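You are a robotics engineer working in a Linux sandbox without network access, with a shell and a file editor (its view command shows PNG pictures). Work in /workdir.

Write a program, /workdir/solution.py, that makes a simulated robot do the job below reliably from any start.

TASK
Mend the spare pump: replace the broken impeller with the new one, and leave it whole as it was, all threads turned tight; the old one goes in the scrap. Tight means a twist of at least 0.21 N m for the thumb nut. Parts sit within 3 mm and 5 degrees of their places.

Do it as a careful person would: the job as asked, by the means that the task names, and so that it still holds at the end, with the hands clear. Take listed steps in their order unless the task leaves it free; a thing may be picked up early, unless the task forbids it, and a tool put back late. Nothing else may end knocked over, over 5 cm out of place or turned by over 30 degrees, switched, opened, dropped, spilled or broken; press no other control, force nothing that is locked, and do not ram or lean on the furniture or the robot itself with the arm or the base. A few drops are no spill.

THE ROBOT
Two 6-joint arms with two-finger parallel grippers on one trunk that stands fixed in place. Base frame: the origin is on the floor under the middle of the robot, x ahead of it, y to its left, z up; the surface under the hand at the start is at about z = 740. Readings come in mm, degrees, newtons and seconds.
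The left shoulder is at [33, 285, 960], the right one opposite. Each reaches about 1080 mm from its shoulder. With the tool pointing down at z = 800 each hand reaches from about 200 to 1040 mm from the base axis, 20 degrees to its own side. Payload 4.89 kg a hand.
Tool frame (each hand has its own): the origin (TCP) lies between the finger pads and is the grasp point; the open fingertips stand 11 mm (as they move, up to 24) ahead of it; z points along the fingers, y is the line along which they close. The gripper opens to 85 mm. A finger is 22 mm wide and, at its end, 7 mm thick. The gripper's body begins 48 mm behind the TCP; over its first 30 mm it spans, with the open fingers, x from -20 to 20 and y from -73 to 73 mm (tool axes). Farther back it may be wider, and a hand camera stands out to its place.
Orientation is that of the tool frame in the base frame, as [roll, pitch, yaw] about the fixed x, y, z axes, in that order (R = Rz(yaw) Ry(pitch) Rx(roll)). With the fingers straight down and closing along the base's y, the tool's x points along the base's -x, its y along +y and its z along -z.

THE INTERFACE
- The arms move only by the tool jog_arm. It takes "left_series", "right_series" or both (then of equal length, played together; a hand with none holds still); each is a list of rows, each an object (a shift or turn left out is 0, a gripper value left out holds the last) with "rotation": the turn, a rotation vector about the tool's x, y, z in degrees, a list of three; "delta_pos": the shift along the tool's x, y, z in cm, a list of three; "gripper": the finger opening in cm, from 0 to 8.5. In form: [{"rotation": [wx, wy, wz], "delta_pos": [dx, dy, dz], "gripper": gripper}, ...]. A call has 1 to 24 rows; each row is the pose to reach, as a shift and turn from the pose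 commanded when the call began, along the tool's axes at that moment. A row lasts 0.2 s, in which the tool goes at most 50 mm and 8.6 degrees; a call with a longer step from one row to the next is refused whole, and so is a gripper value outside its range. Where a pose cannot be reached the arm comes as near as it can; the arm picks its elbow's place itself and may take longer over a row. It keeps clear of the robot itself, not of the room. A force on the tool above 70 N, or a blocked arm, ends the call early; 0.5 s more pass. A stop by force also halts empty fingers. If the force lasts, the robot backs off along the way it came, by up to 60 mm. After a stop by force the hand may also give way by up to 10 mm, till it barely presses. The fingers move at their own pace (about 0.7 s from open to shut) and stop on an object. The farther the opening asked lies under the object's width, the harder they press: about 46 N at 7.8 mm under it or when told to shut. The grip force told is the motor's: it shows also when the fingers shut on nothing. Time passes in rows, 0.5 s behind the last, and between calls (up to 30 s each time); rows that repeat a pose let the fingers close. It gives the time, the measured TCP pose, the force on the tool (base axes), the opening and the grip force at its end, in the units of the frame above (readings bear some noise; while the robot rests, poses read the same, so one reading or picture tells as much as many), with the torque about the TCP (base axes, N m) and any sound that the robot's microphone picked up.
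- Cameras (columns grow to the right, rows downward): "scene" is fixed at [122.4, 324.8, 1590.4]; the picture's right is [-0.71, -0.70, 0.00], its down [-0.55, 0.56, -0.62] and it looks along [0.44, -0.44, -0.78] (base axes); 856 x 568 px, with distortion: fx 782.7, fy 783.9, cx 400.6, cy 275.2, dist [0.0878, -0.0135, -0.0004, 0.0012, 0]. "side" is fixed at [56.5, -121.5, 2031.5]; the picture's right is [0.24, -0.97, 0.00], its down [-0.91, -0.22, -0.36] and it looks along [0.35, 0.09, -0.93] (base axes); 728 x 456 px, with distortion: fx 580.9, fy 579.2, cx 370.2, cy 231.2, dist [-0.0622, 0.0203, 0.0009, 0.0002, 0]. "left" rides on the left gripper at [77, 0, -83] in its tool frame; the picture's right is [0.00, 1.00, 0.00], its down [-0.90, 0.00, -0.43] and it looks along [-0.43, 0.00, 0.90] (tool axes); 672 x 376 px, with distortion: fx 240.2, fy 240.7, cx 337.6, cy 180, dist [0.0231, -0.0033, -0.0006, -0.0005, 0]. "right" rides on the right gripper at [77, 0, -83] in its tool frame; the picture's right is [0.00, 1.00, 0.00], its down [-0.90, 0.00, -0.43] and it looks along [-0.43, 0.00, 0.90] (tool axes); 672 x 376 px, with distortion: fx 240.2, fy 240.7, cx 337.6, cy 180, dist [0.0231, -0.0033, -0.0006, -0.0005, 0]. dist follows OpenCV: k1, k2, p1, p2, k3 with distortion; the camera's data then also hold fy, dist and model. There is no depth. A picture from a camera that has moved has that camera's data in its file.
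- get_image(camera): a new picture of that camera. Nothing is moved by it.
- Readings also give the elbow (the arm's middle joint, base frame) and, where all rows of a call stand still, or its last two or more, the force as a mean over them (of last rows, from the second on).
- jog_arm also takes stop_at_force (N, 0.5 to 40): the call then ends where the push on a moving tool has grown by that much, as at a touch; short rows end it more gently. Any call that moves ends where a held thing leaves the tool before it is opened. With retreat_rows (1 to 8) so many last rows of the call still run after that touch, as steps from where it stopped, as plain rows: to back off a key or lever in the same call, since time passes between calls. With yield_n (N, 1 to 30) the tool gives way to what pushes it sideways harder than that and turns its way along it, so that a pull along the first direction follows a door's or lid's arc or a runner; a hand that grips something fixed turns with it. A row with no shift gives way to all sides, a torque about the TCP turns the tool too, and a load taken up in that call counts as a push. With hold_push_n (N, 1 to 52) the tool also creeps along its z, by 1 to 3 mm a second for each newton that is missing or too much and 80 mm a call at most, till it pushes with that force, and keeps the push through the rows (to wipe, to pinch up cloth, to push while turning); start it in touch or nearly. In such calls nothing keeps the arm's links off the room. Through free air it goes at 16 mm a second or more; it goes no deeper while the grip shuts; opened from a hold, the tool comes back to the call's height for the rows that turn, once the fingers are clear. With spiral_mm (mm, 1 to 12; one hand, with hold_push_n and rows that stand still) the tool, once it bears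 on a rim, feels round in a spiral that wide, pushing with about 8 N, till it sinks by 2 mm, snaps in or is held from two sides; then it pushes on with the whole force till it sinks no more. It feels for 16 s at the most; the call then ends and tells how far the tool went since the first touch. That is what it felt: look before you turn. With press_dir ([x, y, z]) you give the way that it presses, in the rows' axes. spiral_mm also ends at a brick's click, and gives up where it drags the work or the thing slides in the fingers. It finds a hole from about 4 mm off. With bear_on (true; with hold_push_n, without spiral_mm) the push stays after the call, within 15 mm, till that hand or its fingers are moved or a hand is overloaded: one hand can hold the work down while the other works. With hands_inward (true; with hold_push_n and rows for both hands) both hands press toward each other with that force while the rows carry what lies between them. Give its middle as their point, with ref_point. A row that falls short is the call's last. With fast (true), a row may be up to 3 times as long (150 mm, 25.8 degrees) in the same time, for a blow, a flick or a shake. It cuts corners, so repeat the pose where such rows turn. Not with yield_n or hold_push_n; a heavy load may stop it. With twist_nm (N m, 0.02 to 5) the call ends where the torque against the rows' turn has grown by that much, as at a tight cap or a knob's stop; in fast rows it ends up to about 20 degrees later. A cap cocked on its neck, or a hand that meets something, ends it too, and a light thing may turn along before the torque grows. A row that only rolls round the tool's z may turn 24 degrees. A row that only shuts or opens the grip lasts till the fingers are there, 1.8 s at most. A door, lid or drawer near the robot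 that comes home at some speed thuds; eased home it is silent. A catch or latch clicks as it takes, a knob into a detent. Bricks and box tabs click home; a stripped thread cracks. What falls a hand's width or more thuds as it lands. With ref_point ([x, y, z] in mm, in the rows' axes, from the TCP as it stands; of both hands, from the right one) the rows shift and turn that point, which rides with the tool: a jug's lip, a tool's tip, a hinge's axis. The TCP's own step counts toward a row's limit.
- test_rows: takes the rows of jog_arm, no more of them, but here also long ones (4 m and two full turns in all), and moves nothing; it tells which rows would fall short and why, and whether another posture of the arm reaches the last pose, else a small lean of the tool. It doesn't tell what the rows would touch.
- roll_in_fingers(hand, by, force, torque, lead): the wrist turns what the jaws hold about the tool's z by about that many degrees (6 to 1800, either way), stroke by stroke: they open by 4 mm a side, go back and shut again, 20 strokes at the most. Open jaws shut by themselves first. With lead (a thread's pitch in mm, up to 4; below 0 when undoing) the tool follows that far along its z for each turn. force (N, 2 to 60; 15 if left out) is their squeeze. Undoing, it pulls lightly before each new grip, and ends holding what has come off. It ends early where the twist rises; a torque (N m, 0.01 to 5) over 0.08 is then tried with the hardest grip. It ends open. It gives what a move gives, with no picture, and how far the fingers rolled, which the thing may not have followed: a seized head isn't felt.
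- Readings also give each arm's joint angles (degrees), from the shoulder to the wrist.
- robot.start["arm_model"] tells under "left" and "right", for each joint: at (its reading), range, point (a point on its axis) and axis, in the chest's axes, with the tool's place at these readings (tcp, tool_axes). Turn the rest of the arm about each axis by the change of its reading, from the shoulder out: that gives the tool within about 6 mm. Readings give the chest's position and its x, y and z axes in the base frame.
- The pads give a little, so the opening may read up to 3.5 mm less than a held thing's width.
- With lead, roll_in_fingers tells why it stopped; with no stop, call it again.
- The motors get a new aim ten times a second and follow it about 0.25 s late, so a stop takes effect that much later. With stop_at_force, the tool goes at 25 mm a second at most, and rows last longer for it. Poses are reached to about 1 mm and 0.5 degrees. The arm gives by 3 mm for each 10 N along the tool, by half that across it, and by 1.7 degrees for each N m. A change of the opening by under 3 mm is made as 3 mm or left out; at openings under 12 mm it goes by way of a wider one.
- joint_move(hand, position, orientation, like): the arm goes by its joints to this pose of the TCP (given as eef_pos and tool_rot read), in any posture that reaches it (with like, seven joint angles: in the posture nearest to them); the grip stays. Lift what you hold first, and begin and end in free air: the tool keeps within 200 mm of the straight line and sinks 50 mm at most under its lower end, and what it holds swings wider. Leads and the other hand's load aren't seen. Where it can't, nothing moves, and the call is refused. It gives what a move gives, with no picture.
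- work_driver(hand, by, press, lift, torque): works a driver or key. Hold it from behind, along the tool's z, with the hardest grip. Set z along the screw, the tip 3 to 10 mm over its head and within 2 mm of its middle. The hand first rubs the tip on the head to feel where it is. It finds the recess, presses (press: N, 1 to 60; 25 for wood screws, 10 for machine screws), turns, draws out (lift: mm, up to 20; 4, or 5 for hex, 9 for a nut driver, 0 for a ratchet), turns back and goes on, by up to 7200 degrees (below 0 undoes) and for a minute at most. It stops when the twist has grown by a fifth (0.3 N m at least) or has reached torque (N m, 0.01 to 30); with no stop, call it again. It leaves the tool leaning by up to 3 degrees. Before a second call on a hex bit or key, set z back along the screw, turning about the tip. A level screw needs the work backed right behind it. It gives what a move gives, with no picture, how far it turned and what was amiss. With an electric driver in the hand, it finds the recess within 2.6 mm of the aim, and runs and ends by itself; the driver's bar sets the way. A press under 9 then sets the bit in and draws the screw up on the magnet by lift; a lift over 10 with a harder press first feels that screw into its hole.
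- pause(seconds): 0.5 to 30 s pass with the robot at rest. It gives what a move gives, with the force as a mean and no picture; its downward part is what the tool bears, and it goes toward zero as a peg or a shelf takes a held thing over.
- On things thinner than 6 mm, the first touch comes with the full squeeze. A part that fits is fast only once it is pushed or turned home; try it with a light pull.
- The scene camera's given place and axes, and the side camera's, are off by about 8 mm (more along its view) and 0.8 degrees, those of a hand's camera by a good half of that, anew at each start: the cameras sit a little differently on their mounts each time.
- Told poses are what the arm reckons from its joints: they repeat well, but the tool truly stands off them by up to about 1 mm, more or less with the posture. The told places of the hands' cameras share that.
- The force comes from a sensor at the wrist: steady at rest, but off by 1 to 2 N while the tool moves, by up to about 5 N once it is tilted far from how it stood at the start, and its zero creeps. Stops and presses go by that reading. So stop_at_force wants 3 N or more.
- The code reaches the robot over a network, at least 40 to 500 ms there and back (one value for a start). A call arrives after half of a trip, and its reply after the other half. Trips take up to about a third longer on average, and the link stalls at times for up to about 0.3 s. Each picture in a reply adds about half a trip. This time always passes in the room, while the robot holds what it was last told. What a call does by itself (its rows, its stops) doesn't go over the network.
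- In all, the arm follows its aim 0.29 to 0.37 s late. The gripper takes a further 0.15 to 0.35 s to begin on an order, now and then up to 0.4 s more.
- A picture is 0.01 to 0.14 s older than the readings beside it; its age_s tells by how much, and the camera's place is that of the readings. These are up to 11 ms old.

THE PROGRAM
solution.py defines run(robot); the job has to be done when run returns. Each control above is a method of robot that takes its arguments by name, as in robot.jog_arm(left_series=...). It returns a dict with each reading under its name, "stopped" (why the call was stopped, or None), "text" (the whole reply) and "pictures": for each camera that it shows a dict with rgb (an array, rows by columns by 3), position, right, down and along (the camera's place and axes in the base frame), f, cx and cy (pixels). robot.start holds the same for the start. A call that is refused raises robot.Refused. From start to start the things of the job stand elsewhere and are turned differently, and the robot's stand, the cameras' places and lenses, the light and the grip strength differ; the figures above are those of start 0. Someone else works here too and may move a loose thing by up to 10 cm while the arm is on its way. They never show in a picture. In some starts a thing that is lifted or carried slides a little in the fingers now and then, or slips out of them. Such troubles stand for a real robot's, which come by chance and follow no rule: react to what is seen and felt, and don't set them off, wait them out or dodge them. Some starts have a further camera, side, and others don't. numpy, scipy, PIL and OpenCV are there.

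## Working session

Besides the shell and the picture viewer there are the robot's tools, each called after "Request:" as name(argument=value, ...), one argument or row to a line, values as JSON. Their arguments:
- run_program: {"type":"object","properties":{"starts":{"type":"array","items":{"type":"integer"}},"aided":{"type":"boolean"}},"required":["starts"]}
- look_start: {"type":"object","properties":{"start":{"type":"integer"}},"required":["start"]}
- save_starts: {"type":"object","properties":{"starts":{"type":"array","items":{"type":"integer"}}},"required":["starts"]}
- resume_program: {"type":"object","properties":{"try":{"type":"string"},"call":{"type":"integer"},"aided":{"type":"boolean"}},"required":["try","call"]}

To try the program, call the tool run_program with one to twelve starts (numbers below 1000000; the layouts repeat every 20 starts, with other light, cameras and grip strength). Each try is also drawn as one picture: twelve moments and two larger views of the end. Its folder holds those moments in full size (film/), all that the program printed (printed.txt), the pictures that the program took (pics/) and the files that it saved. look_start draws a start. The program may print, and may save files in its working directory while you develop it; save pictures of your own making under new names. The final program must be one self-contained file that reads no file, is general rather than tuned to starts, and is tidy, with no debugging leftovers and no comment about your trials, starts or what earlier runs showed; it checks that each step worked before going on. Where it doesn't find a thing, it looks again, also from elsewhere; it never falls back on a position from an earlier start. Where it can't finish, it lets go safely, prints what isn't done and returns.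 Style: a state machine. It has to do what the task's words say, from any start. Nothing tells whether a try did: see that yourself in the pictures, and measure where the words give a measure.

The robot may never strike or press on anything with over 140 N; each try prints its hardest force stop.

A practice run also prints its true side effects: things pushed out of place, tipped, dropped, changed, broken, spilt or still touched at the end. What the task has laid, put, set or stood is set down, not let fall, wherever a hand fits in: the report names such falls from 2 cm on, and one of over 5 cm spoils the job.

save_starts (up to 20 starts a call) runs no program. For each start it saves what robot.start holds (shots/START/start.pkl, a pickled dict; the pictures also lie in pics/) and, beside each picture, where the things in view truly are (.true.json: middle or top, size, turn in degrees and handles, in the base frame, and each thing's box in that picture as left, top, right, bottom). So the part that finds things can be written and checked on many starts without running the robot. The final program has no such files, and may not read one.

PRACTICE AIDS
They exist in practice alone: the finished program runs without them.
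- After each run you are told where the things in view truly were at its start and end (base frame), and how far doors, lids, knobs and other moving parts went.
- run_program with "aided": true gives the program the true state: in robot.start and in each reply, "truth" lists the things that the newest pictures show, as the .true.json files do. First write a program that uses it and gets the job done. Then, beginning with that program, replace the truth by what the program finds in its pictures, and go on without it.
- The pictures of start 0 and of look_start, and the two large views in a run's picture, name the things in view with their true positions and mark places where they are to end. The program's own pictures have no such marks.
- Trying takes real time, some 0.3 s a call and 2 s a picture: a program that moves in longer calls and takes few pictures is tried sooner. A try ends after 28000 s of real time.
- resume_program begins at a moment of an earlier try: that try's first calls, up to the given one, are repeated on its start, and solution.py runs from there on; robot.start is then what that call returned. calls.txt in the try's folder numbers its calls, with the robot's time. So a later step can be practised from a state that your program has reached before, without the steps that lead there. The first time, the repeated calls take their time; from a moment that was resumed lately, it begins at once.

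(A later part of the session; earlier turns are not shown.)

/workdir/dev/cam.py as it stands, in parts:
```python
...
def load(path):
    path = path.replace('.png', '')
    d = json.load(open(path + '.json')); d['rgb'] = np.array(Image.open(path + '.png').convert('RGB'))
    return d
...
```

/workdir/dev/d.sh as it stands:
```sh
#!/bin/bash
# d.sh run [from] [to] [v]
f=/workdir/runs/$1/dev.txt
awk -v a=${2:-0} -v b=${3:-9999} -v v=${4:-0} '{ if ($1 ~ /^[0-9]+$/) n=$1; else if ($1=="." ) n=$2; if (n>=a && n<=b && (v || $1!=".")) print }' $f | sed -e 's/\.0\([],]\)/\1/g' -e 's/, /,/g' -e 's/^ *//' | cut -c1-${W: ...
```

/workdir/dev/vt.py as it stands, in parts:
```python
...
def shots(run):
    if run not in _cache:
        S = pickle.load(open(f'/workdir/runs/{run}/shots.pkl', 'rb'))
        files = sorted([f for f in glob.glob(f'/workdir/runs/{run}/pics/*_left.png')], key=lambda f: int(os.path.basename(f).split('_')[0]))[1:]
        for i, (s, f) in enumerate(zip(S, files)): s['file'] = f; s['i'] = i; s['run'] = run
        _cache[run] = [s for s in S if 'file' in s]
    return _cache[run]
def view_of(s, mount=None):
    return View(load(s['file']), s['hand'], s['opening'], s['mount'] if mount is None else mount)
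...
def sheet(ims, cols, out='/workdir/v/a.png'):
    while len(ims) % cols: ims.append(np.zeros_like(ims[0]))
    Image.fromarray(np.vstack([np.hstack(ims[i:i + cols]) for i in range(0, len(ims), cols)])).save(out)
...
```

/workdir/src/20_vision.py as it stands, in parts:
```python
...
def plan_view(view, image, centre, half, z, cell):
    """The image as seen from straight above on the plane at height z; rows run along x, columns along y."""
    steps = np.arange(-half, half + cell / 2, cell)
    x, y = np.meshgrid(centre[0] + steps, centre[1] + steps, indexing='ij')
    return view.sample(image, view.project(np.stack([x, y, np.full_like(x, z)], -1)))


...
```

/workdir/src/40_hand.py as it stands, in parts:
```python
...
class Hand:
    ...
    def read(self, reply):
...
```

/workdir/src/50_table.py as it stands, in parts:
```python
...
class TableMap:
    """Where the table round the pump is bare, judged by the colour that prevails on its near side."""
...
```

Request:
run_program(
  starts=[1,3,4,5,6,7,8,12,14,16,17,18],
  aided=true,
)

```text
start 1: the program ran to its end; ended at 635 s after 300 calls; force stops 0; side effects: none; picture: runs/018_start1/film.png
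truly, at the start (base frame, mm): new impeller middle [551.0, 175.0, 754.0], turned -36.0 degrees; pump cover middle [420.0, 10.0, 890.0], turned -90.0 degrees; intake strainer middle [420.0, 10.0, 897.0], turned -90.0 degrees; thumb nut middle [420.0, 66.0, 907.0], turned -90.0 degrees; thumb nut middle [420.0, -46.0, 907.0], turned -90.0 degrees; scrap top [462.0, -186.0, 744.0], turned -94.0 degrees; leaflet middle [657.0, -170.0, 873.0], turned -88.0 degrees; red two-by-two brick middle [441.0, -299.0, 752.0], turned 91.0 degrees; black round brick middle [437.0, -354.0, 752.0], turned 87.0 degrees; black two-by-two brick middle [443.0, -405.0, 752.0], turned 92.0 degrees; scrap tray middle [462.0, -186.0, 752.0], turned -94.0 degrees; leaflet middle [886.0, -295.0, 873.0], turned 90.0 degrees; yellow two-by-two brick middle [445.0, -461.0, 752.0], turned -89.0 degrees; yellow two-by-ten building plate middle [384.0, -367.0, 745.0], turned -88.0 degrees; black round brick middle [325.0, -361.0, 752.0], turned 85.0 degrees; white two-by-two building plate middle [326.0, -303.0, 745.0], turned 91.0 degrees
truly, at the end (base frame, mm): 
left thumb nut: table
right thumb nut: table
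strainer: table
Setback: the part left the fingers.
cover: table
broken impeller: scrap
new impeller: seat
cover: seat
strainer: seat
Setback: the part left the fingers.
Setback: the right thumb nut is no longer where it was.
Setback: the right thumb nut is no longer where it was.
Setback: the right thumb nut is no longer where it was.
Setback: the right thumb nut is no longer where it was.
Setback: the right thumb nut is no longer where it was.

start 3: the program ran to its end; ended at 864 s after 371 calls; force stops 0; side effects: none; picture: runs/018_start3/film.png
truly, at the start (base frame, mm): new impeller middle [483.0, 197.0, 754.0], turned 68.0 degrees; pump cover middle [420.0, 10.0, 890.0], turned -90.0 degrees; intake strainer middle [420.0, 10.0, 897.0], turned -90.0 degrees; thumb nut middle [420.0, 66.0, 907.0], turned -90.0 degrees; thumb nut middle [420.0, -46.0, 907.0], turned -90.0 degrees; scrap top [380.0, -199.0, 744.0], turned -86.0 degrees; leaflet middle [658.0, -209.0, 873.0], turned -88.0 degrees; red two-by-two brick middle [441.0, -299.0, 752.0], turned 91.0 degrees; scrap tray middle [380.0, -199.0, 752.0], turned -86.0 degrees
truly, at the end (base frame, mm): new impeller middle [420.0, 10.0, 876.0], turned 68.0 degrees; pump cover middle [420.0, 10.0, 890.0], turned -90.0 degrees; intake strainer middle [420.0, 10.0, 897.0], turned -90.0 degrees; thumb nut middle [420.0, 66.0, 907.0], turned -12.0 degrees; thumb nut middle [420.0, -46.0, 907.0], turned -16.0 degrees; broken impeller middle [378.0, -198.0, 758.0], turned -90.0 degrees; scrap top [380.0, -199.0, 744.0], turned -86.0 degrees; scrap tray middle [380.0, -199.0, 752.0], turned -86.0 degrees; leaflet middle [658.0, -209.0, 873.0], turned -88.0 degrees; yellow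 two-by-two brick middle [445.0, -462.0, 752.0], turned -89.0 degrees; blue two-by-two sloped brick middle [325.0, -419.0, 752.0], turned -89.0 degrees; black two-by-two brick middle [443.0, -405.0, 752.0], turned 92.0 degrees; grey base plate middle [351.0, -623.0, 745.0], turned 90.0 degrees; white two-by-three brick middle [267.0, -443.0, 752.0], turned -87.0 degrees; black round brick middle [325.0, -361.0, 752.0], turned 85.0 degrees; red two-by-two brick middle [441.0, -299.0, 752.0], turned 91.0 degrees
left thumb nut: table
right thumb nut: table
strainer: table
cover: table
broken impeller: scrap
new impeller: seat
cover: seat
strainer: seat
right thumb nut: seat
left thumb nut: seat
right thumb nut: tight
left thumb nut: tight
The pump is mended.

start 4: the program ran to its end; ended at 973 s after 389 calls; force stops 0; side effects: none; picture: runs/018_start4/film.png
truly, at the start (base frame, mm): new impeller middle [468.0, 265.0, 754.0], turned -158.0 degrees; pump cover middle [470.0, 60.0, 890.0], turned -90.0 degrees; intake strainer middle [470.0, 60.0, 897.0], turned -90.0 degrees; thumb nut middle [470.0, 116.0, 907.0], turned -90.0 degrees; thumb nut middle [470.0, 4.0, 907.0], turned -90.0 degrees; scrap top [465.0, -135.0, 744.0], turned -80.0 degrees; leaflet middle [712.0, -15.0, 873.0], turned -87.0 degrees; red two-by-two brick middle [491.0, -249.0, 752.0], turned 91.0 degrees
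truly, at the end (base frame, mm): new impeller middle [470.0, 60.0, 876.0], turned -158.0 degrees; pump cover middle [471.0, 60.0, 890.0], turned -90.0 degrees; intake strainer middle [470.0, 60.0, 897.0], turned -90.0 degrees; thumb nut middle [470.0, 116.0, 907.0], turned -19.0 degrees; thumb nut middle [470.0, 4.0, 907.0], turned -26.0 degrees; broken impeller middle [465.0, -135.0, 758.0], turned -90.0 degrees; scrap top [465.0, -135.0, 744.0], turned -80.0 degrees; leaflet middle [712.0, -15.0, 873.0], turned -87.0 degrees; scrap tray middle [465.0, -135.0, 752.0], turned -80.0 degrees; red two-by-two brick middle [491.0, -249.0, 752.0], turned 91.0 degrees
left thumb nut: table
right thumb nut: table
strainer: table
cover: table
broken impeller: scrap
new impeller: seat
Setback: the part left the fingers.
cover: seat
strainer: seat
right thumb nut: seat
left thumb nut: seat
right thumb nut: tight
left thumb nut: tight
The pump is mended.

start 5: the program ran to its end; ended at 719 s after 353 calls; force stops 0; side effects: none; picture: runs/018_start5/film.png
truly, at the start (base frame, mm): new impeller middle [498.0, 176.0, 754.0], turned -32.0 degrees; pump cover middle [420.0, 10.0, 890.0], turned -90.0 degrees; intake strainer middle [420.0, 10.0, 897.0], turned -90.0 degrees; thumb nut middle [420.0, 66.0, 907.0], turned -90.0 degrees; thumb nut middle [420.0, -46.0, 907.0], turned -90.0 degrees; scrap top [433.0, -192.0, 744.0], turned -96.0 degrees; leaflet middle [654.0, -128.0, 873.0], turned -90.0 degrees; red two-by-two brick middle [441.0, -299.0, 752.0], turned 91.0 degrees; scrap tray middle [433.0, -192.0, 752.0], turned -96.0 degrees; black round brick middle [436.0, -354.0, 752.0], turned 87.0 degrees
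truly, at the end (base frame, mm): new impeller middle [420.0, 10.0, 876.0], turned -31.0 degrees; pump cover middle [420.0, 10.0, 891.0], turned -90.0 degrees; intake strainer middle [420.0, 10.0, 897.0], turned -90.0 degrees; thumb nut middle [294.0, -42.0, 752.0], turned -153.0 degrees; thumb nut middle [420.0, -46.0, 907.0], turned 3.0 degrees; broken impeller middle [432.0, -189.0, 758.0], turned -89.0 degrees; scrap top [433.0, -192.0, 744.0], turned -96.0 degrees; scrap tray middle [433.0, -192.0, 752.0], turned -96.0 degrees; white two-by-two building plate middle [326.0, -303.0, 745.0], turned 91.0 degrees; green two-by-four brick middle [268.0, -318.0, 752.0], turned -89.0 degrees; red two-by-two brick middle [441.0, -299.0, 752.0], turned 91.0 degrees; black round brick middle [325.0, -361.0, 752.0], turned 85.0 degrees; yellow two-by-ten building plate middle [383.0, -367.0, 745.0], turned -88.0 degrees; black round brick middle [436.0, -354.0, 752.0], turned 87.0 degrees; orange round brick middle [258.0, -385.0, 752.0], turned 96.0 degrees; leaflet middle [654.0, -128.0, 873.0], turned -90.0 degrees
left thumb nut: table
right thumb nut: table
strainer: table
cover: table
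broken impeller: scrap
new impeller: seat
Setback: the part left the fingers.
cover: seat
strainer: seat
right thumb nut: seat
Setback: the left thumb nut is no longer where it was.
Setback: the left thumb nut is no longer where it was.
Setback: the left thumb nut is no longer where it was.
Setback: the left thumb nut is no longer where it was.
Setback: the left thumb nut is no longer where it was.
Setback: the left thumb nut is no longer where it was.

start 6: the program ran to its end; ended at 788 s after 375 calls; force stops 0; side effects: none; picture: runs/018_start6/film.png
truly, at the start (base frame, mm): new impeller middle [478.0, 233.0, 754.0], turned -176.0 degrees; pump cover middle [520.0, 10.0, 890.0], turned -90.0 degrees; intake strainer middle [520.0, 10.0, 897.0], turned -90.0 degrees; thumb nut middle [520.0, 66.0, 907.0], turned -90.0 degrees; thumb nut middle [520.0, -46.0, 907.0], turned -90.0 degrees; scrap top [543.0, -190.0, 744.0], turned -104.0 degrees; leaflet middle [750.0, -88.0, 873.0], turned -89.0 degrees; red two-by-two brick middle [541.0, -299.0, 752.0], turned 91.0 degrees; scrap tray middle [543.0, -190.0, 752.0], turned -104.0 degrees; black round brick middle [536.0, -354.0, 752.0], turned 87.0 degrees; black two-by-two brick middle [543.0, -405.0, 752.0], turned 92.0 degrees; yellow two-by-ten building plate middle [483.0, -367.0, 745.0], turned -88.0 degrees; white two-by-two building plate middle [426.0, -303.0, 745.0], turned 91.0 degrees; black round brick middle [425.0, -361.0, 752.0], turned 85.0 degrees; yellow two-by-two brick middle [545.0, -462.0, 752.0], turned -89.0 degrees
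truly, at the end (base frame, mm): new impeller middle [520.0, 10.0, 876.0], turned -176.0 degrees; pump cover middle [520.0, 9.0, 890.0], turned -91.0 degrees; intake strainer middle [520.0, 10.0, 897.0], turned -90.0 degrees; thumb nut middle [520.0, 66.0, 907.0], turned -16.0 degrees; thumb nut middle [520.0, -46.0, 907.0], turned -17.0 degrees; broken impeller middle [543.0, -190.0, 758.0], turned -89.0 degrees; scrap top [543.0, -190.0, 744.0], turned -104.0 degrees; leaflet middle [750.0, -88.0, 873.0], turned -89.0 degrees; scrap tray middle [543.0, -190.0, 752.0], turned -104.0 degrees; white two-by-three brick middle [367.0, -443.0, 752.0], turned -87.0 degrees; blue two-by-two sloped brick middle [425.0, -419.0, 752.0], turned -89.0 degrees; orange round brick middle [358.0, -385.0, 752.0], turned 96.0 degrees; grey base plate middle [451.0, -623.0, 745.0], turned 90.0 degrees; black round brick middle [425.0, -361.0, 752.0], turned 85.0 degrees; yellow two-by-two brick middle [545.0, -462.0, 752.0], turned -89.0 degrees; yellow two-by-ten building plate middle [483.0, -367.0, 745.0], turned -88.0 degrees
left thumb nut: table
right thumb nut: table
strainer: table
cover: table
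broken impeller: scrap
new impeller: seat
cover: seat
strainer: seat
right thumb nut: seat
left thumb nut: seat
right thumb nut: tight
left thumb nut: tight
The pump is mended.

start 7: the program ran to its end; ended at 761 s after 376 calls; force stops 0; side effects: none; picture: runs/018_start7/film.png
truly, at the start (base frame, mm): new impeller middle [417.0, 152.0, 754.0], turned 136.0 degrees; pump cover middle [420.0, -40.0, 890.0], turned -90.0 degrees; intake strainer middle [420.0, -40.0, 897.0], turned -90.0 degrees; thumb nut middle [420.0, 16.0, 907.0], turned -90.0 degrees; thumb nut middle [420.0, -96.0, 907.0], turned -90.0 degrees; scrap top [438.0, -224.0, 744.0], turned -169.0 degrees; leaflet middle [655.0, -141.0, 873.0], turned -90.0 degrees; red two-by-two brick middle [441.0, -349.0, 752.0], turned 91.0 degrees; black round brick middle [437.0, -404.0, 752.0], turned 87.0 degrees; black two-by-two brick middle [443.0, -455.0, 752.0], turned 92.0 degrees; yellow two-by-two brick middle [445.0, -511.0, 752.0], turned -89.0 degrees; leaflet middle [886.0, -345.0, 873.0], turned 90.0 degrees; yellow two-by-ten building plate middle [384.0, -417.0, 745.0], turned -88.0 degrees; scrap tray middle [438.0, -224.0, 752.0], turned -169.0 degrees
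truly, at the end (base frame, mm): new impeller middle [420.0, -40.0, 876.0], turned 136.0 degrees; pump cover middle [421.0, -40.0, 890.0], turned -90.0 degrees; intake strainer middle [421.0, -40.0, 897.0], turned -90.0 degrees; thumb nut middle [420.0, 16.0, 907.0], turned -76.0 degrees; thumb nut middle [420.0, -96.0, 907.0], turned -16.0 degrees; broken impeller middle [437.0, -224.0, 758.0], turned -90.0 degrees; scrap top [438.0, -224.0, 744.0], turned -169.0 degrees; leaflet middle [655.0, -141.0, 873.0], turned -90.0 degrees; scrap tray middle [438.0, -224.0, 752.0], turned -169.0 degrees; yellow two-by-two brick middle [445.0, -511.0, 752.0], turned -89.0 degrees; blue two-by-two sloped brick middle [325.0, -469.0, 752.0], turned -89.0 degrees; black two-by-two brick middle [443.0, -455.0, 752.0], turned 92.0 degrees; white two-by-three brick middle [267.0, -493.0, 752.0], turned -87.0 degrees; black round brick middle [325.0, -411.0, 752.0], turned 85.0 degrees; yellow two-by-ten building plate middle [384.0, -417.0, 745.0], turned -88.0 degrees; black round brick middle [437.0, -404.0, 752.0], turned 87.0 degrees
left thumb nut: table
right thumb nut: table
strainer: table
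cover: table
broken impeller: scrap
new impeller: seat
cover: seat
strainer: seat
right thumb nut: seat
left thumb nut: seat
right thumb nut: tight
left thumb nut: tight
The pump is mended.

start 8: the program ran to its end; ended at 343 s after 147 calls; force stops 0; side effects: lp cover is still touched; picture: runs/018_start8/film.png
truly, at the start (base frame, mm): new impeller middle [389.0, 25.0, 754.0], turned 69.0 degrees; pump cover middle [520.0, -90.0, 890.0], turned -90.0 degrees; intake strainer middle [520.0, -90.0, 897.0], turned -90.0 degrees; thumb nut middle [520.0, -34.0, 907.0], turned -90.0 degrees; thumb nut middle [520.0, -146.0, 907.0], turned -90.0 degrees; scrap top [460.0, -287.0, 744.0], turned -67.0 degrees; red two-by-two brick middle [541.0, -399.0, 752.0], turned 91.0 degrees; black round brick middle [536.0, -454.0, 752.0], turned 87.0 degrees; leaflet middle [760.0, -267.0, 873.0], turned -90.0 degrees; black two-by-two brick middle [543.0, -505.0, 752.0], turned 92.0 degrees; yellow two-by-ten building plate middle [483.0, -467.0, 745.0], turned -88.0 degrees; black round brick middle [425.0, -461.0, 752.0], turned 85.0 degrees; white two-by-two building plate middle [426.0, -403.0, 745.0], turned 91.0 degrees; yellow two-by-two brick middle [545.0, -562.0, 752.0], turned -89.0 degrees; scrap tray middle [460.0, -287.0, 752.0], turned -67.0 degrees; blue two-by-two sloped brick middle [425.0, -519.0, 752.0], turned -89.0 degrees
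truly, at the end (base frame, mm): new impeller middle [389.0, 25.0, 754.0], turned 69.0 degrees; pump cover middle [384.0, -106.0, 775.0], turned -90.0 degrees; intake strainer middle [384.0, -106.0, 752.0], turned -90.0 degrees; thumb nut middle [457.0, 86.0, 757.0], turned -126.0 degrees; thumb nut middle [393.0, 118.0, 757.0], turned -129.0 degrees; broken impeller middle [520.0, -90.0, 876.0], turned -90.0 degrees; scrap top [460.0, -287.0, 744.0], turned -67.0 degrees; scrap tray middle [460.0, -287.0, 752.0], turned -67.0 degrees; white two-by-two building plate middle [426.0, -403.0, 745.0], turned 91.0 degrees; green two-by-four brick middle [368.0, -418.0, 752.0], turned -89.0 degrees; red two-by-two brick middle [541.0, -399.0, 752.0], turned 91.0 degrees; black round brick middle [425.0, -461.0, 752.0], turned 85.0 degrees; yellow two-by-ten building plate middle [483.0, -467.0, 745.0], turned -88.0 degrees; orange round brick middle [358.0, -485.0, 752.0], turned 96.0 degrees; black round brick middle [536.0, -454.0, 752.0], turned 87.0 degrees; white two-by-three brick middle [367.0, -543.0, 752.0], turned -87.0 degrees
left thumb nut: table
right thumb nut: table
strainer: table
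Setback: there is no room for the cover.
Setback: something is in the way of the cover.

start 12: the program ran to its end; ended at 329 s after 147 calls; force stops 0; side effects: lp cover is still touched; picture: runs/018_start12/film.png
truly, at the start (base frame, mm): new impeller middle [337.0, 161.0, 754.0], turned -116.0 degrees; pump cover middle [470.0, 60.0, 890.0], turned -90.0 degrees; intake strainer middle [470.0, 60.0, 897.0], turned -90.0 degrees; thumb nut middle [470.0, 116.0, 907.0], turned -90.0 degrees; thumb nut middle [470.0, 4.0, 907.0], turned -90.0 degrees; scrap top [469.0, -146.0, 744.0], turned -79.0 degrees; leaflet middle [716.0, -132.0, 873.0], turned -90.0 degrees; red two-by-two brick middle [491.0, -249.0, 752.0], turned 91.0 degrees; scrap tray middle [469.0, -146.0, 752.0], turned -79.0 degrees; black round brick middle [486.0, -304.0, 752.0], turned 87.0 degrees
truly, at the end (base frame, mm): new impeller middle [337.0, 161.0, 754.0], turned -116.0 degrees; pump cover middle [334.0, 28.0, 775.0], turned -90.0 degrees; intake strainer middle [334.0, 29.0, 752.0], turned -90.0 degrees; thumb nut middle [415.0, 213.0, 757.0], turned -126.0 degrees; thumb nut middle [351.0, 253.0, 757.0], turned -129.0 degrees; broken impeller middle [470.0, 60.0, 876.0], turned -90.0 degrees; scrap top [469.0, -146.0, 744.0], turned -79.0 degrees; scrap tray middle [469.0, -146.0, 752.0], turned -79.0 degrees; white two-by-two building plate middle [376.0, -253.0, 745.0], turned 91.0 degrees; green two-by-four brick middle [318.0, -268.0, 752.0], turned -89.0 degrees; red two-by-two brick middle [491.0, -249.0, 752.0], turned 91.0 degrees; black round brick middle [375.0, -311.0, 752.0], turned 85.0 degrees; yellow two-by-ten building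 plate middle [433.0, -317.0, 745.0], turned -88.0 degrees; orange round brick middle [308.0, -335.0, 752.0], turned 96.0 degrees; black round brick middle [486.0, -304.0, 752.0], turned 87.0 degrees; blue two-by-two sloped brick middle [375.0, -369.0, 752.0], turned -89.0 degrees
left thumb nut: table
right thumb nut: table
strainer: table
Setback: there is no room for the cover.
Setback: something is in the way of the cover.

start 14: the program ran to its end; ended at 842 s after 386 calls; force stops 0; side effects: none; picture: runs/018_start14/film.png
truly, at the start (base frame, mm): new impeller middle [475.0, 193.0, 754.0], turned 9.0 degrees; pump cover middle [420.0, 10.0, 890.0], turned -90.0 degrees; intake strainer middle [420.0, 10.0, 897.0], turned -90.0 degrees; thumb nut middle [420.0, 66.0, 907.0], turned -90.0 degrees; thumb nut middle [420.0, -46.0, 907.0], turned -90.0 degrees; scrap top [378.0, -176.0, 744.0], turned -90.0 degrees; leaflet middle [665.0, -66.0, 873.0], turned -89.0 degrees; red two-by-two brick middle [441.0, -299.0, 752.0], turned 91.0 degrees; black round brick middle [436.0, -354.0, 752.0], turned 87.0 degrees; black two-by-two brick middle [443.0, -405.0, 752.0], turned 92.0 degrees
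truly, at the end (base frame, mm): new impeller middle [420.0, 10.0, 876.0], turned 9.0 degrees; pump cover middle [420.0, 10.0, 891.0], turned -90.0 degrees; intake strainer middle [421.0, 10.0, 897.0], turned -90.0 degrees; thumb nut middle [247.0, -158.0, 752.0], turned -165.0 degrees; thumb nut middle [420.0, -46.0, 907.0], turned -6.0 degrees; broken impeller middle [377.0, -175.0, 758.0], turned -90.0 degrees; scrap top [378.0, -176.0, 744.0], turned -90.0 degrees; leaflet middle [665.0, -66.0, 873.0], turned -89.0 degrees; yellow two-by-two brick middle [445.0, -462.0, 752.0], turned -89.0 degrees; scrap tray middle [378.0, -176.0, 752.0], turned -90.0 degrees; blue two-by-two sloped brick middle [325.0, -419.0, 752.0], turned -89.0 degrees; black two-by-two brick middle [443.0, -405.0, 752.0], turned 92.0 degrees; grey base plate middle [351.0, -623.0, 745.0], turned 90.0 degrees; white two-by-three brick middle [267.0, -443.0, 752.0], turned -87.0 degrees; black round brick middle [325.0, -361.0, 752.0], turned 85.0 degrees; yellow two-by-ten building plate middle [383.0, -367.0, 745.0], turned -88.0 degrees
left thumb nut: table
right thumb nut: table
strainer: table
cover: table
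broken impeller: scrap
new impeller: seat
cover: seat
strainer: seat
Setback: the part left the fingers.
right thumb nut: seat
Setback: the left thumb nut is no longer where it was.
Setback: the left thumb nut is not to be seen.
Setback: the left thumb nut is not to be seen.
Setback: the left thumb nut is not to be seen.
Setback: the left thumb nut is not to be seen.
Setback: the left thumb nut is not to be seen.

start 16: the program ran to its end; ended at 785 s after 389 calls; force stops 0; side effects: none; picture: runs/018_start16/film.png
truly, at the start (base frame, mm): new impeller middle [527.0, 120.0, 754.0], turned 81.0 degrees; pump cover middle [470.0, -40.0, 890.0], turned -90.0 degrees; intake strainer middle [470.0, -40.0, 897.0], turned -90.0 degrees; thumb nut middle [470.0, 16.0, 907.0], turned -90.0 degrees; thumb nut middle [470.0, -96.0, 907.0], turned -90.0 degrees; scrap top [522.0, -253.0, 744.0], turned -85.0 degrees; leaflet middle [715.0, -219.0, 873.0], turned -89.0 degrees; scrap tray middle [522.0, -253.0, 752.0], turned -85.0 degrees; red two-by-two brick middle [491.0, -349.0, 752.0], turned 91.0 degrees; black round brick middle [486.0, -404.0, 752.0], turned 87.0 degrees; white two-by-two building plate middle [376.0, -353.0, 745.0], turned 91.0 degrees; yellow two-by-ten building plate middle [433.0, -417.0, 745.0], turned -88.0 degrees; black round brick middle [375.0, -411.0, 752.0], turned 85.0 degrees; black two-by-two brick middle [493.0, -455.0, 752.0], turned 92.0 degrees; green two-by-four brick middle [318.0, -368.0, 752.0], turned -89.0 degrees; blue two-by-two sloped brick middle [375.0, -469.0, 752.0], turned -89.0 degrees
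truly, at the end (base frame, mm): new impeller middle [470.0, -40.0, 876.0], turned 96.0 degrees; pump cover middle [471.0, -40.0, 890.0], turned -90.0 degrees; intake strainer middle [471.0, -40.0, 897.0], turned -90.0 degrees; thumb nut middle [470.0, 16.0, 907.0], turned -15.0 degrees; thumb nut middle [470.0, -96.0, 907.0], turned -23.0 degrees; broken impeller middle [522.0, -254.0, 758.0], turned -91.0 degrees; scrap top [522.0, -253.0, 744.0], turned -85.0 degrees; blue two-by-two sloped brick middle [375.0, -469.0, 752.0], turned -89.0 degrees; white two-by-three brick middle [317.0, -493.0, 752.0], turned -87.0 degrees; black round brick middle [375.0, -411.0, 752.0], turned 85.0 degrees; orange round brick middle [308.0, -435.0, 752.0], turned 96.0 degrees; yellow two-by-two brick middle [495.0, -512.0, 752.0], turned -89.0 degrees; black two-by-two brick middle [493.0, -455.0, 752.0], turned 92.0 degrees; yellow two-by-ten building plate middle [433.0, -417.0, 745.0], turned -88.0 degrees; scrap tray middle [522.0, -253.0, 752.0], turned -85.0 degrees; leaflet middle [715.0, -219.0, 873.0], turned -89.0 degrees
left thumb nut: table
right thumb nut: table
strainer: table
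cover: table
broken impeller: scrap
Setback: the new impeller is no longer where it was.
new impeller: seat
cover: seat
strainer: seat
right thumb nut: seat
left thumb nut: seat
right thumb nut: tight
left thumb nut: tight
The pump is mended.

start 17: the program ran to its end; ended at 895 s after 387 calls; force stops 0; side effects: none; picture: runs/018_start17/film.png
truly, at the start (base frame, mm): new impeller middle [480.0, 186.0, 754.0], turned -109.0 degrees; pump cover middle [420.0, 10.0, 890.0], turned -90.0 degrees; intake strainer middle [420.0, 10.0, 897.0], turned -90.0 degrees; thumb nut middle [420.0, 66.0, 907.0], turned -90.0 degrees; thumb nut middle [420.0, -46.0, 907.0], turned -90.0 degrees; scrap top [467.0, -193.0, 744.0], turned -82.0 degrees; leaflet middle [668.0, -54.0, 873.0], turned -92.0 degrees
truly, at the end (base frame, mm): new impeller middle [420.0, 10.0, 876.0], turned -111.0 degrees; pump cover middle [419.0, 10.0, 890.0], turned -90.0 degrees; intake strainer middle [420.0, 11.0, 897.0], turned -90.0 degrees; thumb nut middle [420.0, 66.0, 907.0], turned -14.0 degrees; thumb nut middle [420.0, -46.0, 907.0], turned -19.0 degrees; broken impeller middle [466.0, -192.0, 758.0], turned -90.0 degrees; scrap top [467.0, -193.0, 744.0], turned -82.0 degrees; leaflet middle [668.0, -54.0, 873.0], turned -92.0 degrees; scrap tray middle [467.0, -193.0, 752.0], turned -82.0 degrees; yellow two-by-two brick middle [445.0, -461.0, 752.0], turned -89.0 degrees; blue two-by-two sloped brick middle [325.0, -419.0, 752.0], turned -89.0 degrees; black two-by-two brick middle [443.0, -405.0, 752.0], turned 92.0 degrees; grey base plate middle [351.0, -623.0, 745.0], turned 90.0 degrees; white two-by-three brick middle [267.0, -443.0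, 752.0], turned -87.0 degrees; red two-by-two brick middle [441.0, -299.0, 752.0], turned 91.0 degrees
left thumb nut: table
right thumb nut: table
strainer: table
cover: table
broken impeller: scrap
new impeller: seat
cover: seat
Setback: the part left the fingers.
strainer: seat
right thumb nut: seat
left thumb nut: seat
right thumb nut: tight
left thumb nut: tight
The pump is mended.

start 18: the program ran to its end; ended at 743 s after 344 calls; force stops 0; side effects: none; picture: runs/018_start18/film.png
truly, at the start (base frame, mm): new impeller middle [594.0, 170.0, 754.0], turned -92.0 degrees; pump cover middle [420.0, 10.0, 890.0], turned -90.0 degrees; intake strainer middle [420.0, 10.0, 897.0], turned -90.0 degrees; thumb nut middle [420.0, 66.0, 907.0], turned -90.0 degrees; thumb nut middle [420.0, -46.0, 907.0], turned -90.0 degrees; scrap top [476.0, -177.0, 744.0], turned -72.0 degrees; leaflet middle [670.0, -124.0, 873.0], turned -89.0 degrees; red two-by-two brick middle [441.0, -299.0, 752.0], turned 91.0 degrees; black round brick middle [437.0, -354.0, 752.0], turned 87.0 degrees; black two-by-two brick middle [443.0, -405.0, 752.0], turned 92.0 degrees; scrap tray middle [476.0, -177.0, 752.0], turned -72.0 degrees; yellow two-by-two brick middle [445.0, -461.0, 752.0], turned -89.0 degrees; yellow two-by-ten building plate middle [384.0, -367.0, 745.0], turned -88.0 degrees; leaflet middle [886.0, -295.0, 873.0], turned 90.0 degrees; black round brick middle [325.0, -361.0, 752.0], turned 85.0 degrees
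truly, at the end (base frame, mm): new impeller middle [420.0, 10.0, 876.0], turned -92.0 degrees; pump cover middle [420.0, 10.0, 891.0], turned -90.0 degrees; intake strainer middle [421.0, 11.0, 897.0], turned -90.0 degrees; thumb nut middle [514.0, 193.0, 757.0], turned -21.0 degrees; thumb nut middle [420.0, -46.0, 907.0], turned 1.0 degrees; broken impeller middle [476.0, -177.0, 758.0], turned -90.0 degrees; scrap top [476.0, -177.0, 744.0], turned -72.0 degrees; leaflet middle [670.0, -124.0, 873.0], turned -89.0 degrees; scrap tray middle [476.0, -177.0, 752.0], turned -72.0 degrees; yellow two-by-two brick middle [445.0, -461.0, 752.0], turned -89.0 degrees; blue two-by-two sloped brick middle [325.0, -419.0, 752.0], turned -89.0 degrees; grey base plate middle [351.0, -623.0, 745.0], turned 90.0 degrees; black two-by-two brick middle [443.0, -405.0, 752.0], turned 92.0 degrees; white two-by-three brick middle [267.0, -443.0, 752.0], turned -87.0 degrees; black round brick middle [325.0, -361.0, 752.0], turned 85.0 degrees; yellow two-by-ten building plate middle [384.0, -367.0, 745.0], turned -88.0 degrees
left thumb nut: table
right thumb nut: table
strainer: table
cover: table
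broken impeller: scrap
new impeller: seat
cover: seat
strainer: seat
right thumb nut: seat
Setback: the left thumb nut is no longer where it was.
Setback: the left thumb nut is no longer where it was.
Setback: the left thumb nut is no longer where it was.
Setback: the left thumb nut is no longer where it was.
Setback: the left thumb nut is no longer where it was.
Setback: the left thumb nut is no longer where it was.
Setback: the left thumb nut is no longer where it was.
```

```bash
cd /workdir && cat > dev/sb.py <<'E'
import sys,re,glob
# setbacks with context
for d in sorted(glob.glob(f'/workdir/runs/{sys.argv[1]}_start*'), key=lambda d:int(d.split('start')[-1])):
    if len(sys.argv)>2 and d.split('start')[-1] not in sys.argv[2:]: continue
    L=open(d+'/dev.txt').read().splitlines(); last=None; out=[]
    for i,l in enumerate(L):
        if l.startswith('!!'):
            key=re.sub(r'\d+','',l[:90])
            if key==last: continue
            last=key
            prev=[x for x in L[max(0,i-8):i] if x.startswith('      .')][-2:]
            sh=lambda x: re.sub(r'\.0\b','',x.strip()).replace(', ',',')
            for x in prev: out.append('    '+re.sub(r' F \[.*?\] T \S+','',sh(x))[:130])
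            out.append('  '+sh(l).split(" [(")[0][:150])
            nxt=[x for x in L[i:i+14] if x.startswith('   sight')][:1]
            out+=['    '+sh(x)[:130] for x in nxt]
        if 'Traceback' in l: out+=L[i:][-4:]
    print(d.split('/')[-1]); print('\n'.join(out)) if out else 0
E
python3 dev/sb.py 018
```

```text
018_start1
    . 139 317.5 [331.1,186.1,968] yaw 22.4 w 36.8 g 47.3  ([331,186,949],-90,0)
    . 140 322.8 [331.5,186,851] yaw 22.4 w 0 g 30.4 STOP ([332,185,751],-90,0)
  !! SETBACK 140 322.8 lay_down cover the part left the fingers
    sight 25 cover [331.7,185.6,739.2] yaw 0 tilt 0 true ([332,185,751],-90,0)
    . 260 560.2 [308,-110.9,795.4] yaw 0 w 27.6 g 46.9  ([309,-111,769],-126,0)
    . 261 562.5 [307.7,-110.6,982.7] yaw 0 w 0 g 33.8 STOP ([283,-135,761],39,123)
  !! SETBACK 261 562.5 fit right thumb nut the part left the fingers
    sight 46 right thumb nut [264.4,-156.1,739.8] yaw 0 tilt 0 true None
    . 266 569.1 [264.5,-156,968.8] yaw 0 w 40 g 0  None
    . 267 576 [264.1,-156.4,819.8] yaw 0 w 40 g 0.1  None
  !! SETBACK 268 576 locate right thumb nut the right thumb nut is no longer where it was []
    sight 48 right thumb nut [263.3,-158.6,739.7] yaw 0 tilt 0 true None
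018_start3
018_start4
    . 204 522.2 [342.3,219.5,783.3] yaw -22.1 w 36.8 g 45.4  ([342,220,763],-90,0)
    . 205 524.1 [342.1,219.5,884.1] yaw -22.1 w 0 g 28.7 STOP ([341,221,751],-90,0)
  !! SETBACK 205 524.1 fit cover the part left the fingers
    sight 36 cover [340.4,220.3,740.1] yaw 0.2 tilt 0 true ([341,221,751],-90,0)
018_start5
    . 204 425.5 [331.8,185.7,782.5] yaw 21.7 w 37.1 g 43  ([332,185,763],-90,0)
    . 205 426.9 [331.9,185.7,884.3] yaw 21.7 w 0 g 34.6 STOP ([332,185,751],-90,0)
  !! SETBACK 205 426.9 fit cover the part left the fingers
    sight 36 cover [330.3,185.6,740] yaw 0.1 tilt 0 true ([332,185,751],-90,0)
    . 305 634.4 [307.1,-110.1,969] yaw 0.4 w 40 g 0.1  ([420,-46,907],3,0)
    . 306 641.3 [307.2,-110.2,820.4] yaw 0.4 w 40 g 0.1  ([294,-42,752],-153,75)
  !! SETBACK 307 641.3 locate left thumb nut the left thumb nut is no longer where it was
    sight 50 left thumb nut False true ([294,-42,752],-153,75)
018_start6
018_start7
018_start8
    . 131 310.2 [450.6,-109.8,1080.4] yaw 0.1 w 70 g 0.1  ([520,-90,891],-90,0)
    . 133 312.6 [449.6,80.3,1080.1] yaw 0 w 70 g 0.1  ([520,-90,891],-90,0)
  !! SETBACK 134 312.6 next_job cover there is no room for the cover
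    . 146 341.1 [384.1,-106,813.8] yaw 23.1 w 37.3 g 44.8  ([384,-106,795],-90,0)
    . 147 343.1 [384.5,-106.5,793.7] yaw 23.1 w 37.3 g 45 STOP ([384,-106,775],-90,0)
  !! SETBACK 147 343.1 lay_down cover something is in the way of the cover
018_start12
    . 131 298.1 [400.1,40.5,1080.3] yaw -0.3 w 70 g 0  ([470,60,891],-90,0)
    . 133 300.2 [400.5,229.8,1080] yaw -0.3 w 70 g 0.1  ([470,60,891],-90,0)
  !! SETBACK 134 300.2 next_job cover there is no room for the cover
    . 146 326.9 [334.2,28.8,814.2] yaw 22.8 w 36.8 g 44.4  ([333,28,794],-90,0)
    . 147 328.8 [334.5,28.5,794.3] yaw 22.8 w 36.8 g 44.7 STOP ([334,28,775],-90,0)
  !! SETBACK 147 328.8 lay_down cover something is in the way of the cover
018_start14
    . 247 574.5 [242.7,114.6,984.2] yaw -0.3 w 28.1 g 45.3  ([242,115,956],-123,0)
    . 248 576.8 [317,47.3,984] yaw 48.2 w 0 g 36 STOP ([298,65,757],-131,0)
  !! SETBACK 248 576.8 fit right thumb nut the part left the fingers
    sight 44 right thumb nut [297.5,65.3,741.3] yaw 48.5 tilt 0 true ([298,65,757],-131,0)
    . 303 713.6 [252.5,-102.8,970.3] yaw 0.4 w 40.5 g 0  ([420,-46,907],-6,0)
    . 304 720.8 [252.1,-102.7,821.1] yaw 0.4 w 40.5 g 0  ([247,-158,752],-165,75)
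  !! SETBACK 305 720.8 locate left thumb nut the left thumb nut is no longer where it was
    sight 50 left thumb nut False true ([247,-158,752],-165,75)
    . 321 745.2 [549.9,10.4,1070.7] yaw 0.3 w 40.5 g 0  ([420,-46,907],-6,0)
  !! SETBACK 322 745.2 locate left thumb nut the left thumb nut is not to be seen
    sight 57 left thumb nut False true ([247,-158,752],-165,75)
018_start16
    . 172 361.8 [527.3,118.7,970.1] yaw 0 w 33.7 g 0.2  ([527,120,754],81,0)
    . 173 368.9 [526.7,117.9,814.7] yaw 0 w 33.7 g 0.1  ([587,60,754],81,0)
  !! SETBACK 174 368.9 locate new impeller the new impeller is no longer where it was
    sight 32 new impeller [587.9,59.4,740.4] yaw -0 tilt 0 true ([587,60,754],81,0)
018_start17
    . 226 523.9 [284.4,1.4,785.4] yaw 0.3 w 55.9 g 42.8  ([283,1,763],-90,0)
    . 227 526.2 [284.1,2.9,946.4] yaw 0.3 w 0 g 0.1 STOP ([279,6,752],-92,0)
  !! SETBACK 227 526.2 fit strainer the part left the fingers
    sight 40 strainer [279.3,5.8,741.8] yaw -2 tilt 0 true ([279,6,752],-92,0)
018_start18
    . 294 647.6 [459.9,169.9,969.3] yaw 0 w 40 g 0.2  ([460,170,757],-126,0)
    . 295 654.7 [459.9,170.4,819.8] yaw 0 w 40 g 0.1  ([514,193,757],-21,180)
  !! SETBACK 296 654.7 locate left thumb nut the left thumb nut is no longer where it was
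    sight 49 left thumb nut [507.9,192.8,740.2] yaw -0 tilt 0 true ([514,193,757],-21,180)
```

```bash
cd /workdir && W=140 dev/d.sh 018_start7 325 376 1 | grep -v '^colour' | awk 'NR<8 || /tighten|check|off seat|STOP/ || ($1=="." && $2>357)' | head -60; cat > dev/t7.py <<'E'
from vt import *
ims=[]
for run in ('018_start8','018_start12','018_start18'):
    S=shots(run); idx=[s['i'] for s in S if 'map_table' in s['by']]
    for k in (0,8):
        vs=[view_of(S[i]) for i in idx[k:k+2]]; P=S[idx[k]]['pump']
        m=TableMap(vs,P)
        top=plan_view(vs[1],vs[1].rgb,m.centre,400,740,2.0).clip(0,255)
        top=255*(top/255)**.7
        b=cv2.resize(m.bare.astype(np.uint8),top.shape[:2],interpolation=cv2.INTER_NEAREST)>0
        top[b]=top[b]*.6+np.array([0,100,0])
        ims.append(np.ascontiguousarray(top[::-1,::-1]).astype(np.uint8))
sheet(ims[0::2]+ims[1::2],3)
E
python3 dev/t7.py; python3 -c "
import pickle;s=pickle.load(open('shots/0/start.pkl','rb'));import pprint;pprint.pprint(s['arm_model'],width=200,compact=True)"
```

```text
. 325 677.0 [420.7,16,937.8] yaw -164.9 F [3.4,1.2,0.3] T 0.03 w 27.2 g 42.7  ([420,16,909],29,0)
. 326 678.2 [420,15.4,937.8] yaw -164.9 F [1.7,-0.5,0.1] T -0.01 w 40.0 g 0.1  ([420,16,909],28,0)
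. 327 679.3 [420,15.4,937.8] yaw -164.9 F [1.6,-0.3,0.5] T 0.0 w 40.0 g 0.0  ([420,16,909],28,0)
. 328 682.6 [420.2,15.4,937.3] yaw 115.1 F [1,-0.3,0.5] T 0.01 w 40.0 g 0.1  ([420,16,909],28,0)
. 329 686.6 [420.5,16.1,936.5] yaw -165.2 F [1.2,3.2,0.6] T 0.03 w 28.0 g 43.4  ([420,16,908],108,0)
. 330 688.1 [419.6,15.5,937.5] yaw -164.7 F [1.3,-0.5,0.2] T -0.01 w 39.6 g 0.0  ([420,16,908],108,0)
. 331 689.1 [419.7,15.3,936.6] yaw -164.7 F [1.3,-0.3,0.2] T 0.01 w 39.6 g 0.1  ([420,16,908],108,0)
. 337 707.2 [420.4,16.3,935.2] yaw -134.8 F [1.9,-2,0.3] T -0.15 w 26.7 g 42.9 STOP ([420,16,907],-60,0)
339 710.3 check_seat left thumb nut
off seat 50 -0.1494458110373671 ([420,16,907],-60,0)
342 715.6 tighten right thumb nut
357 736.9 tighten left thumb nut
. 358 737.9 [420,-96,969.5] yaw 23.9 F [1.6,-0.7,0] T -0.01 w 40.5 g 0.1  ([420,-96,907],-16,0)
. 359 739.8 [420,15.1,969.5] yaw 59.9 F [1.4,-0.8,0.2] T -0.01 w 40.5 g 0.0  ([420,16,907],-60,0)
. 360 740.8 [420,15.4,964.1] yaw 60.3 F [1.4,-0.4,0.8] T 0.02 w 40.0 g 0.1  ([420,16,907],-60,0)
. 361 743.3 [420,15.8,934.3] yaw 60.3 F [1.6,-0.4,0.9] T 0.01 w 40.0 g 0.0  ([420,16,907],-60,0)
. 362 744.5 [419.8,15.9,934.4] yaw 59.8 F [-1.2,1.4,3.6] T -0.01 w 28.0 g 43.6  ([420,16,907],-60,0)
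. 363 745.8 [419.9,15.9,934.4] yaw 56.5 F [2,-1.1,0.5] T 0.22 w 28.0 g 44.2  ([420,16,907],-63,0)
. 364 747.0 [419.9,15.9,934.4] yaw 52.5 F [0.7,-0.4,2] T 0.28 w 28.0 g 44.0  ([420,16,907],-66,0)
. 365 748.2 [420,16,934.3] yaw 48.3 F [0.6,-0.1,0.8] T 0.14 w 27.6 g 43.5  ([420,16,907],-66,0)
. 366 749.5 [420,16,934.3] yaw 44.3 F [3.2,-2,0.7] T 0.19 w 27.6 g 44.2  ([420,16,907],-67,0)
. 367 750.7 [420.1,16,934.3] yaw 40.3 F [3,-1.7,0.5] T 0.22 w 27.2 g 43.9  ([420,16,907],-67,0)
. 368 752.0 [420.2,16,934.3] yaw 36.6 F [0.3,0.3,1.7] T 0.28 w 27.2 g 44.0  ([420,16,907],-68,0)
. 369 753.2 [420.3,16,934.3] yaw 32.6 F [0.7,0.2,2] T 0.4 w 27.2 g 43.5  ([420,16,907],-71,0)
. 370 754.5 [420.3,16,934.3] yaw 28.8 F [2.8,1.5,1.5] T 0.54 w 27.2 g 43.8  ([420,16,907],-73,0)
. 371 755.7 [420.1,15.9,934.3] yaw 25.0 F [-0.4,-0.1,1.1] T 0.48 w 27.2 g 43.1  ([420,16,907],-76,0)
. 372 757.0 [420.1,15.9,934.3] yaw 23.9 F [0.9,-0.5,0.7] T 0.02 w 40.0 g 0.1  ([420,16,907],-76,0)
. 373 758.4 [419.7,16.6,966.2] yaw 23.9 F [1.4,-0.6,0] T 0.0 w 40.5 g 0.0  ([420,16,907],-76,0)
. 374 759.5 [420.5,15.8,969.2] yaw 23.9 F [1.6,-0.7,0.1] T -0.01 w 40.5 g 0.1  ([420,16,907],-76,0)
. 375 760.9 [399.5,-40.6,1070.7] yaw -0.1 F [1.3,-0.4,0.4] T -0.01 w 40.0 g 0.2  ([420,-96,907],-16,0)
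{'left': {'at': [11.43, 1.75, 0.01, 85.59, 87.33, 90.01, 11.45],
          'axis': [[0.0, 0.0, -1.0], [0.1981, 0.9802, 0.0], [0.0, 0.0, 0.0], [0.1981, 0.9802, 0.0], [-0.1981, -0.9802, 0.0], [0.9802, -0.1981, -0.0001], [0.0001, -0.0002, 1.0]],
          'point': [[60.0, 420.0, 0.0], [32.7, 284.7, 0.0], [32.7, 284.7, 0.0], [71.3, 410.6, 424.8], [455.1, 333.0, 443.0], [430.0, 208.5, 443.0], [528.0, 188.7, 343.0]],
          'range': [[-170.0, 170.0], [-95.0, 112.0], [0.0, 0.0], [2.0, 164.0], [-66.0, 273.0], [-170.0, 170.0], [-175.0, 175.0]],
          'slides': [False, False, False, False, False, False, False],
          'tcp': [528.0, 188.8, 201.0],
          'tool_axes': [[-1.0, -0.0005, 0.0001], [-0.0005, 1.0, 0.0002], [-0.0001, 0.0002, -1.0]]},
 'right': {'at': [8.65, -0.8, 0.0, 97.53, 96.76, 89.99, 8.66],
           'axis': [[0.0, 0.0, 1.0], [-0.1504, 0.9886, 0.0], [0.0, 0.0, 0.0], [-0.1504, 0.9886, 0.0], [0.1504, -0.9886, 0.0], [-0.9886, -0.1504, -0.0007], [0.0006, 0.0002, -1.0]],
           'point': [[60.0, -420.0, 0.0], [39.2, -283.6, 0.0], [39.2, -283.6, 0.0], [53.1, -414.0, 425.0], [437.9, -355.4, 379.1], [418.8, -229.9, 379.1], [517.8, -214.8, 279.1]],
           'range': [[-170.0, 170.0], [-95.0, 112.0], [0.0, 0.0], [2.0, 164.0], [-66.0, 273.0], [-170.0, 170.0], [-175.0, 175.0]],
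           'slides': [False, False, False, False, False, False, False],
           'tcp': [517.8, -214.8, 137.1],
           'tool_axes': [[-1.0, 0.0002, -0.0006], [0.0002, 1.0, 0.0002], [0.0006, 0.0002, -1.0]]}}
```

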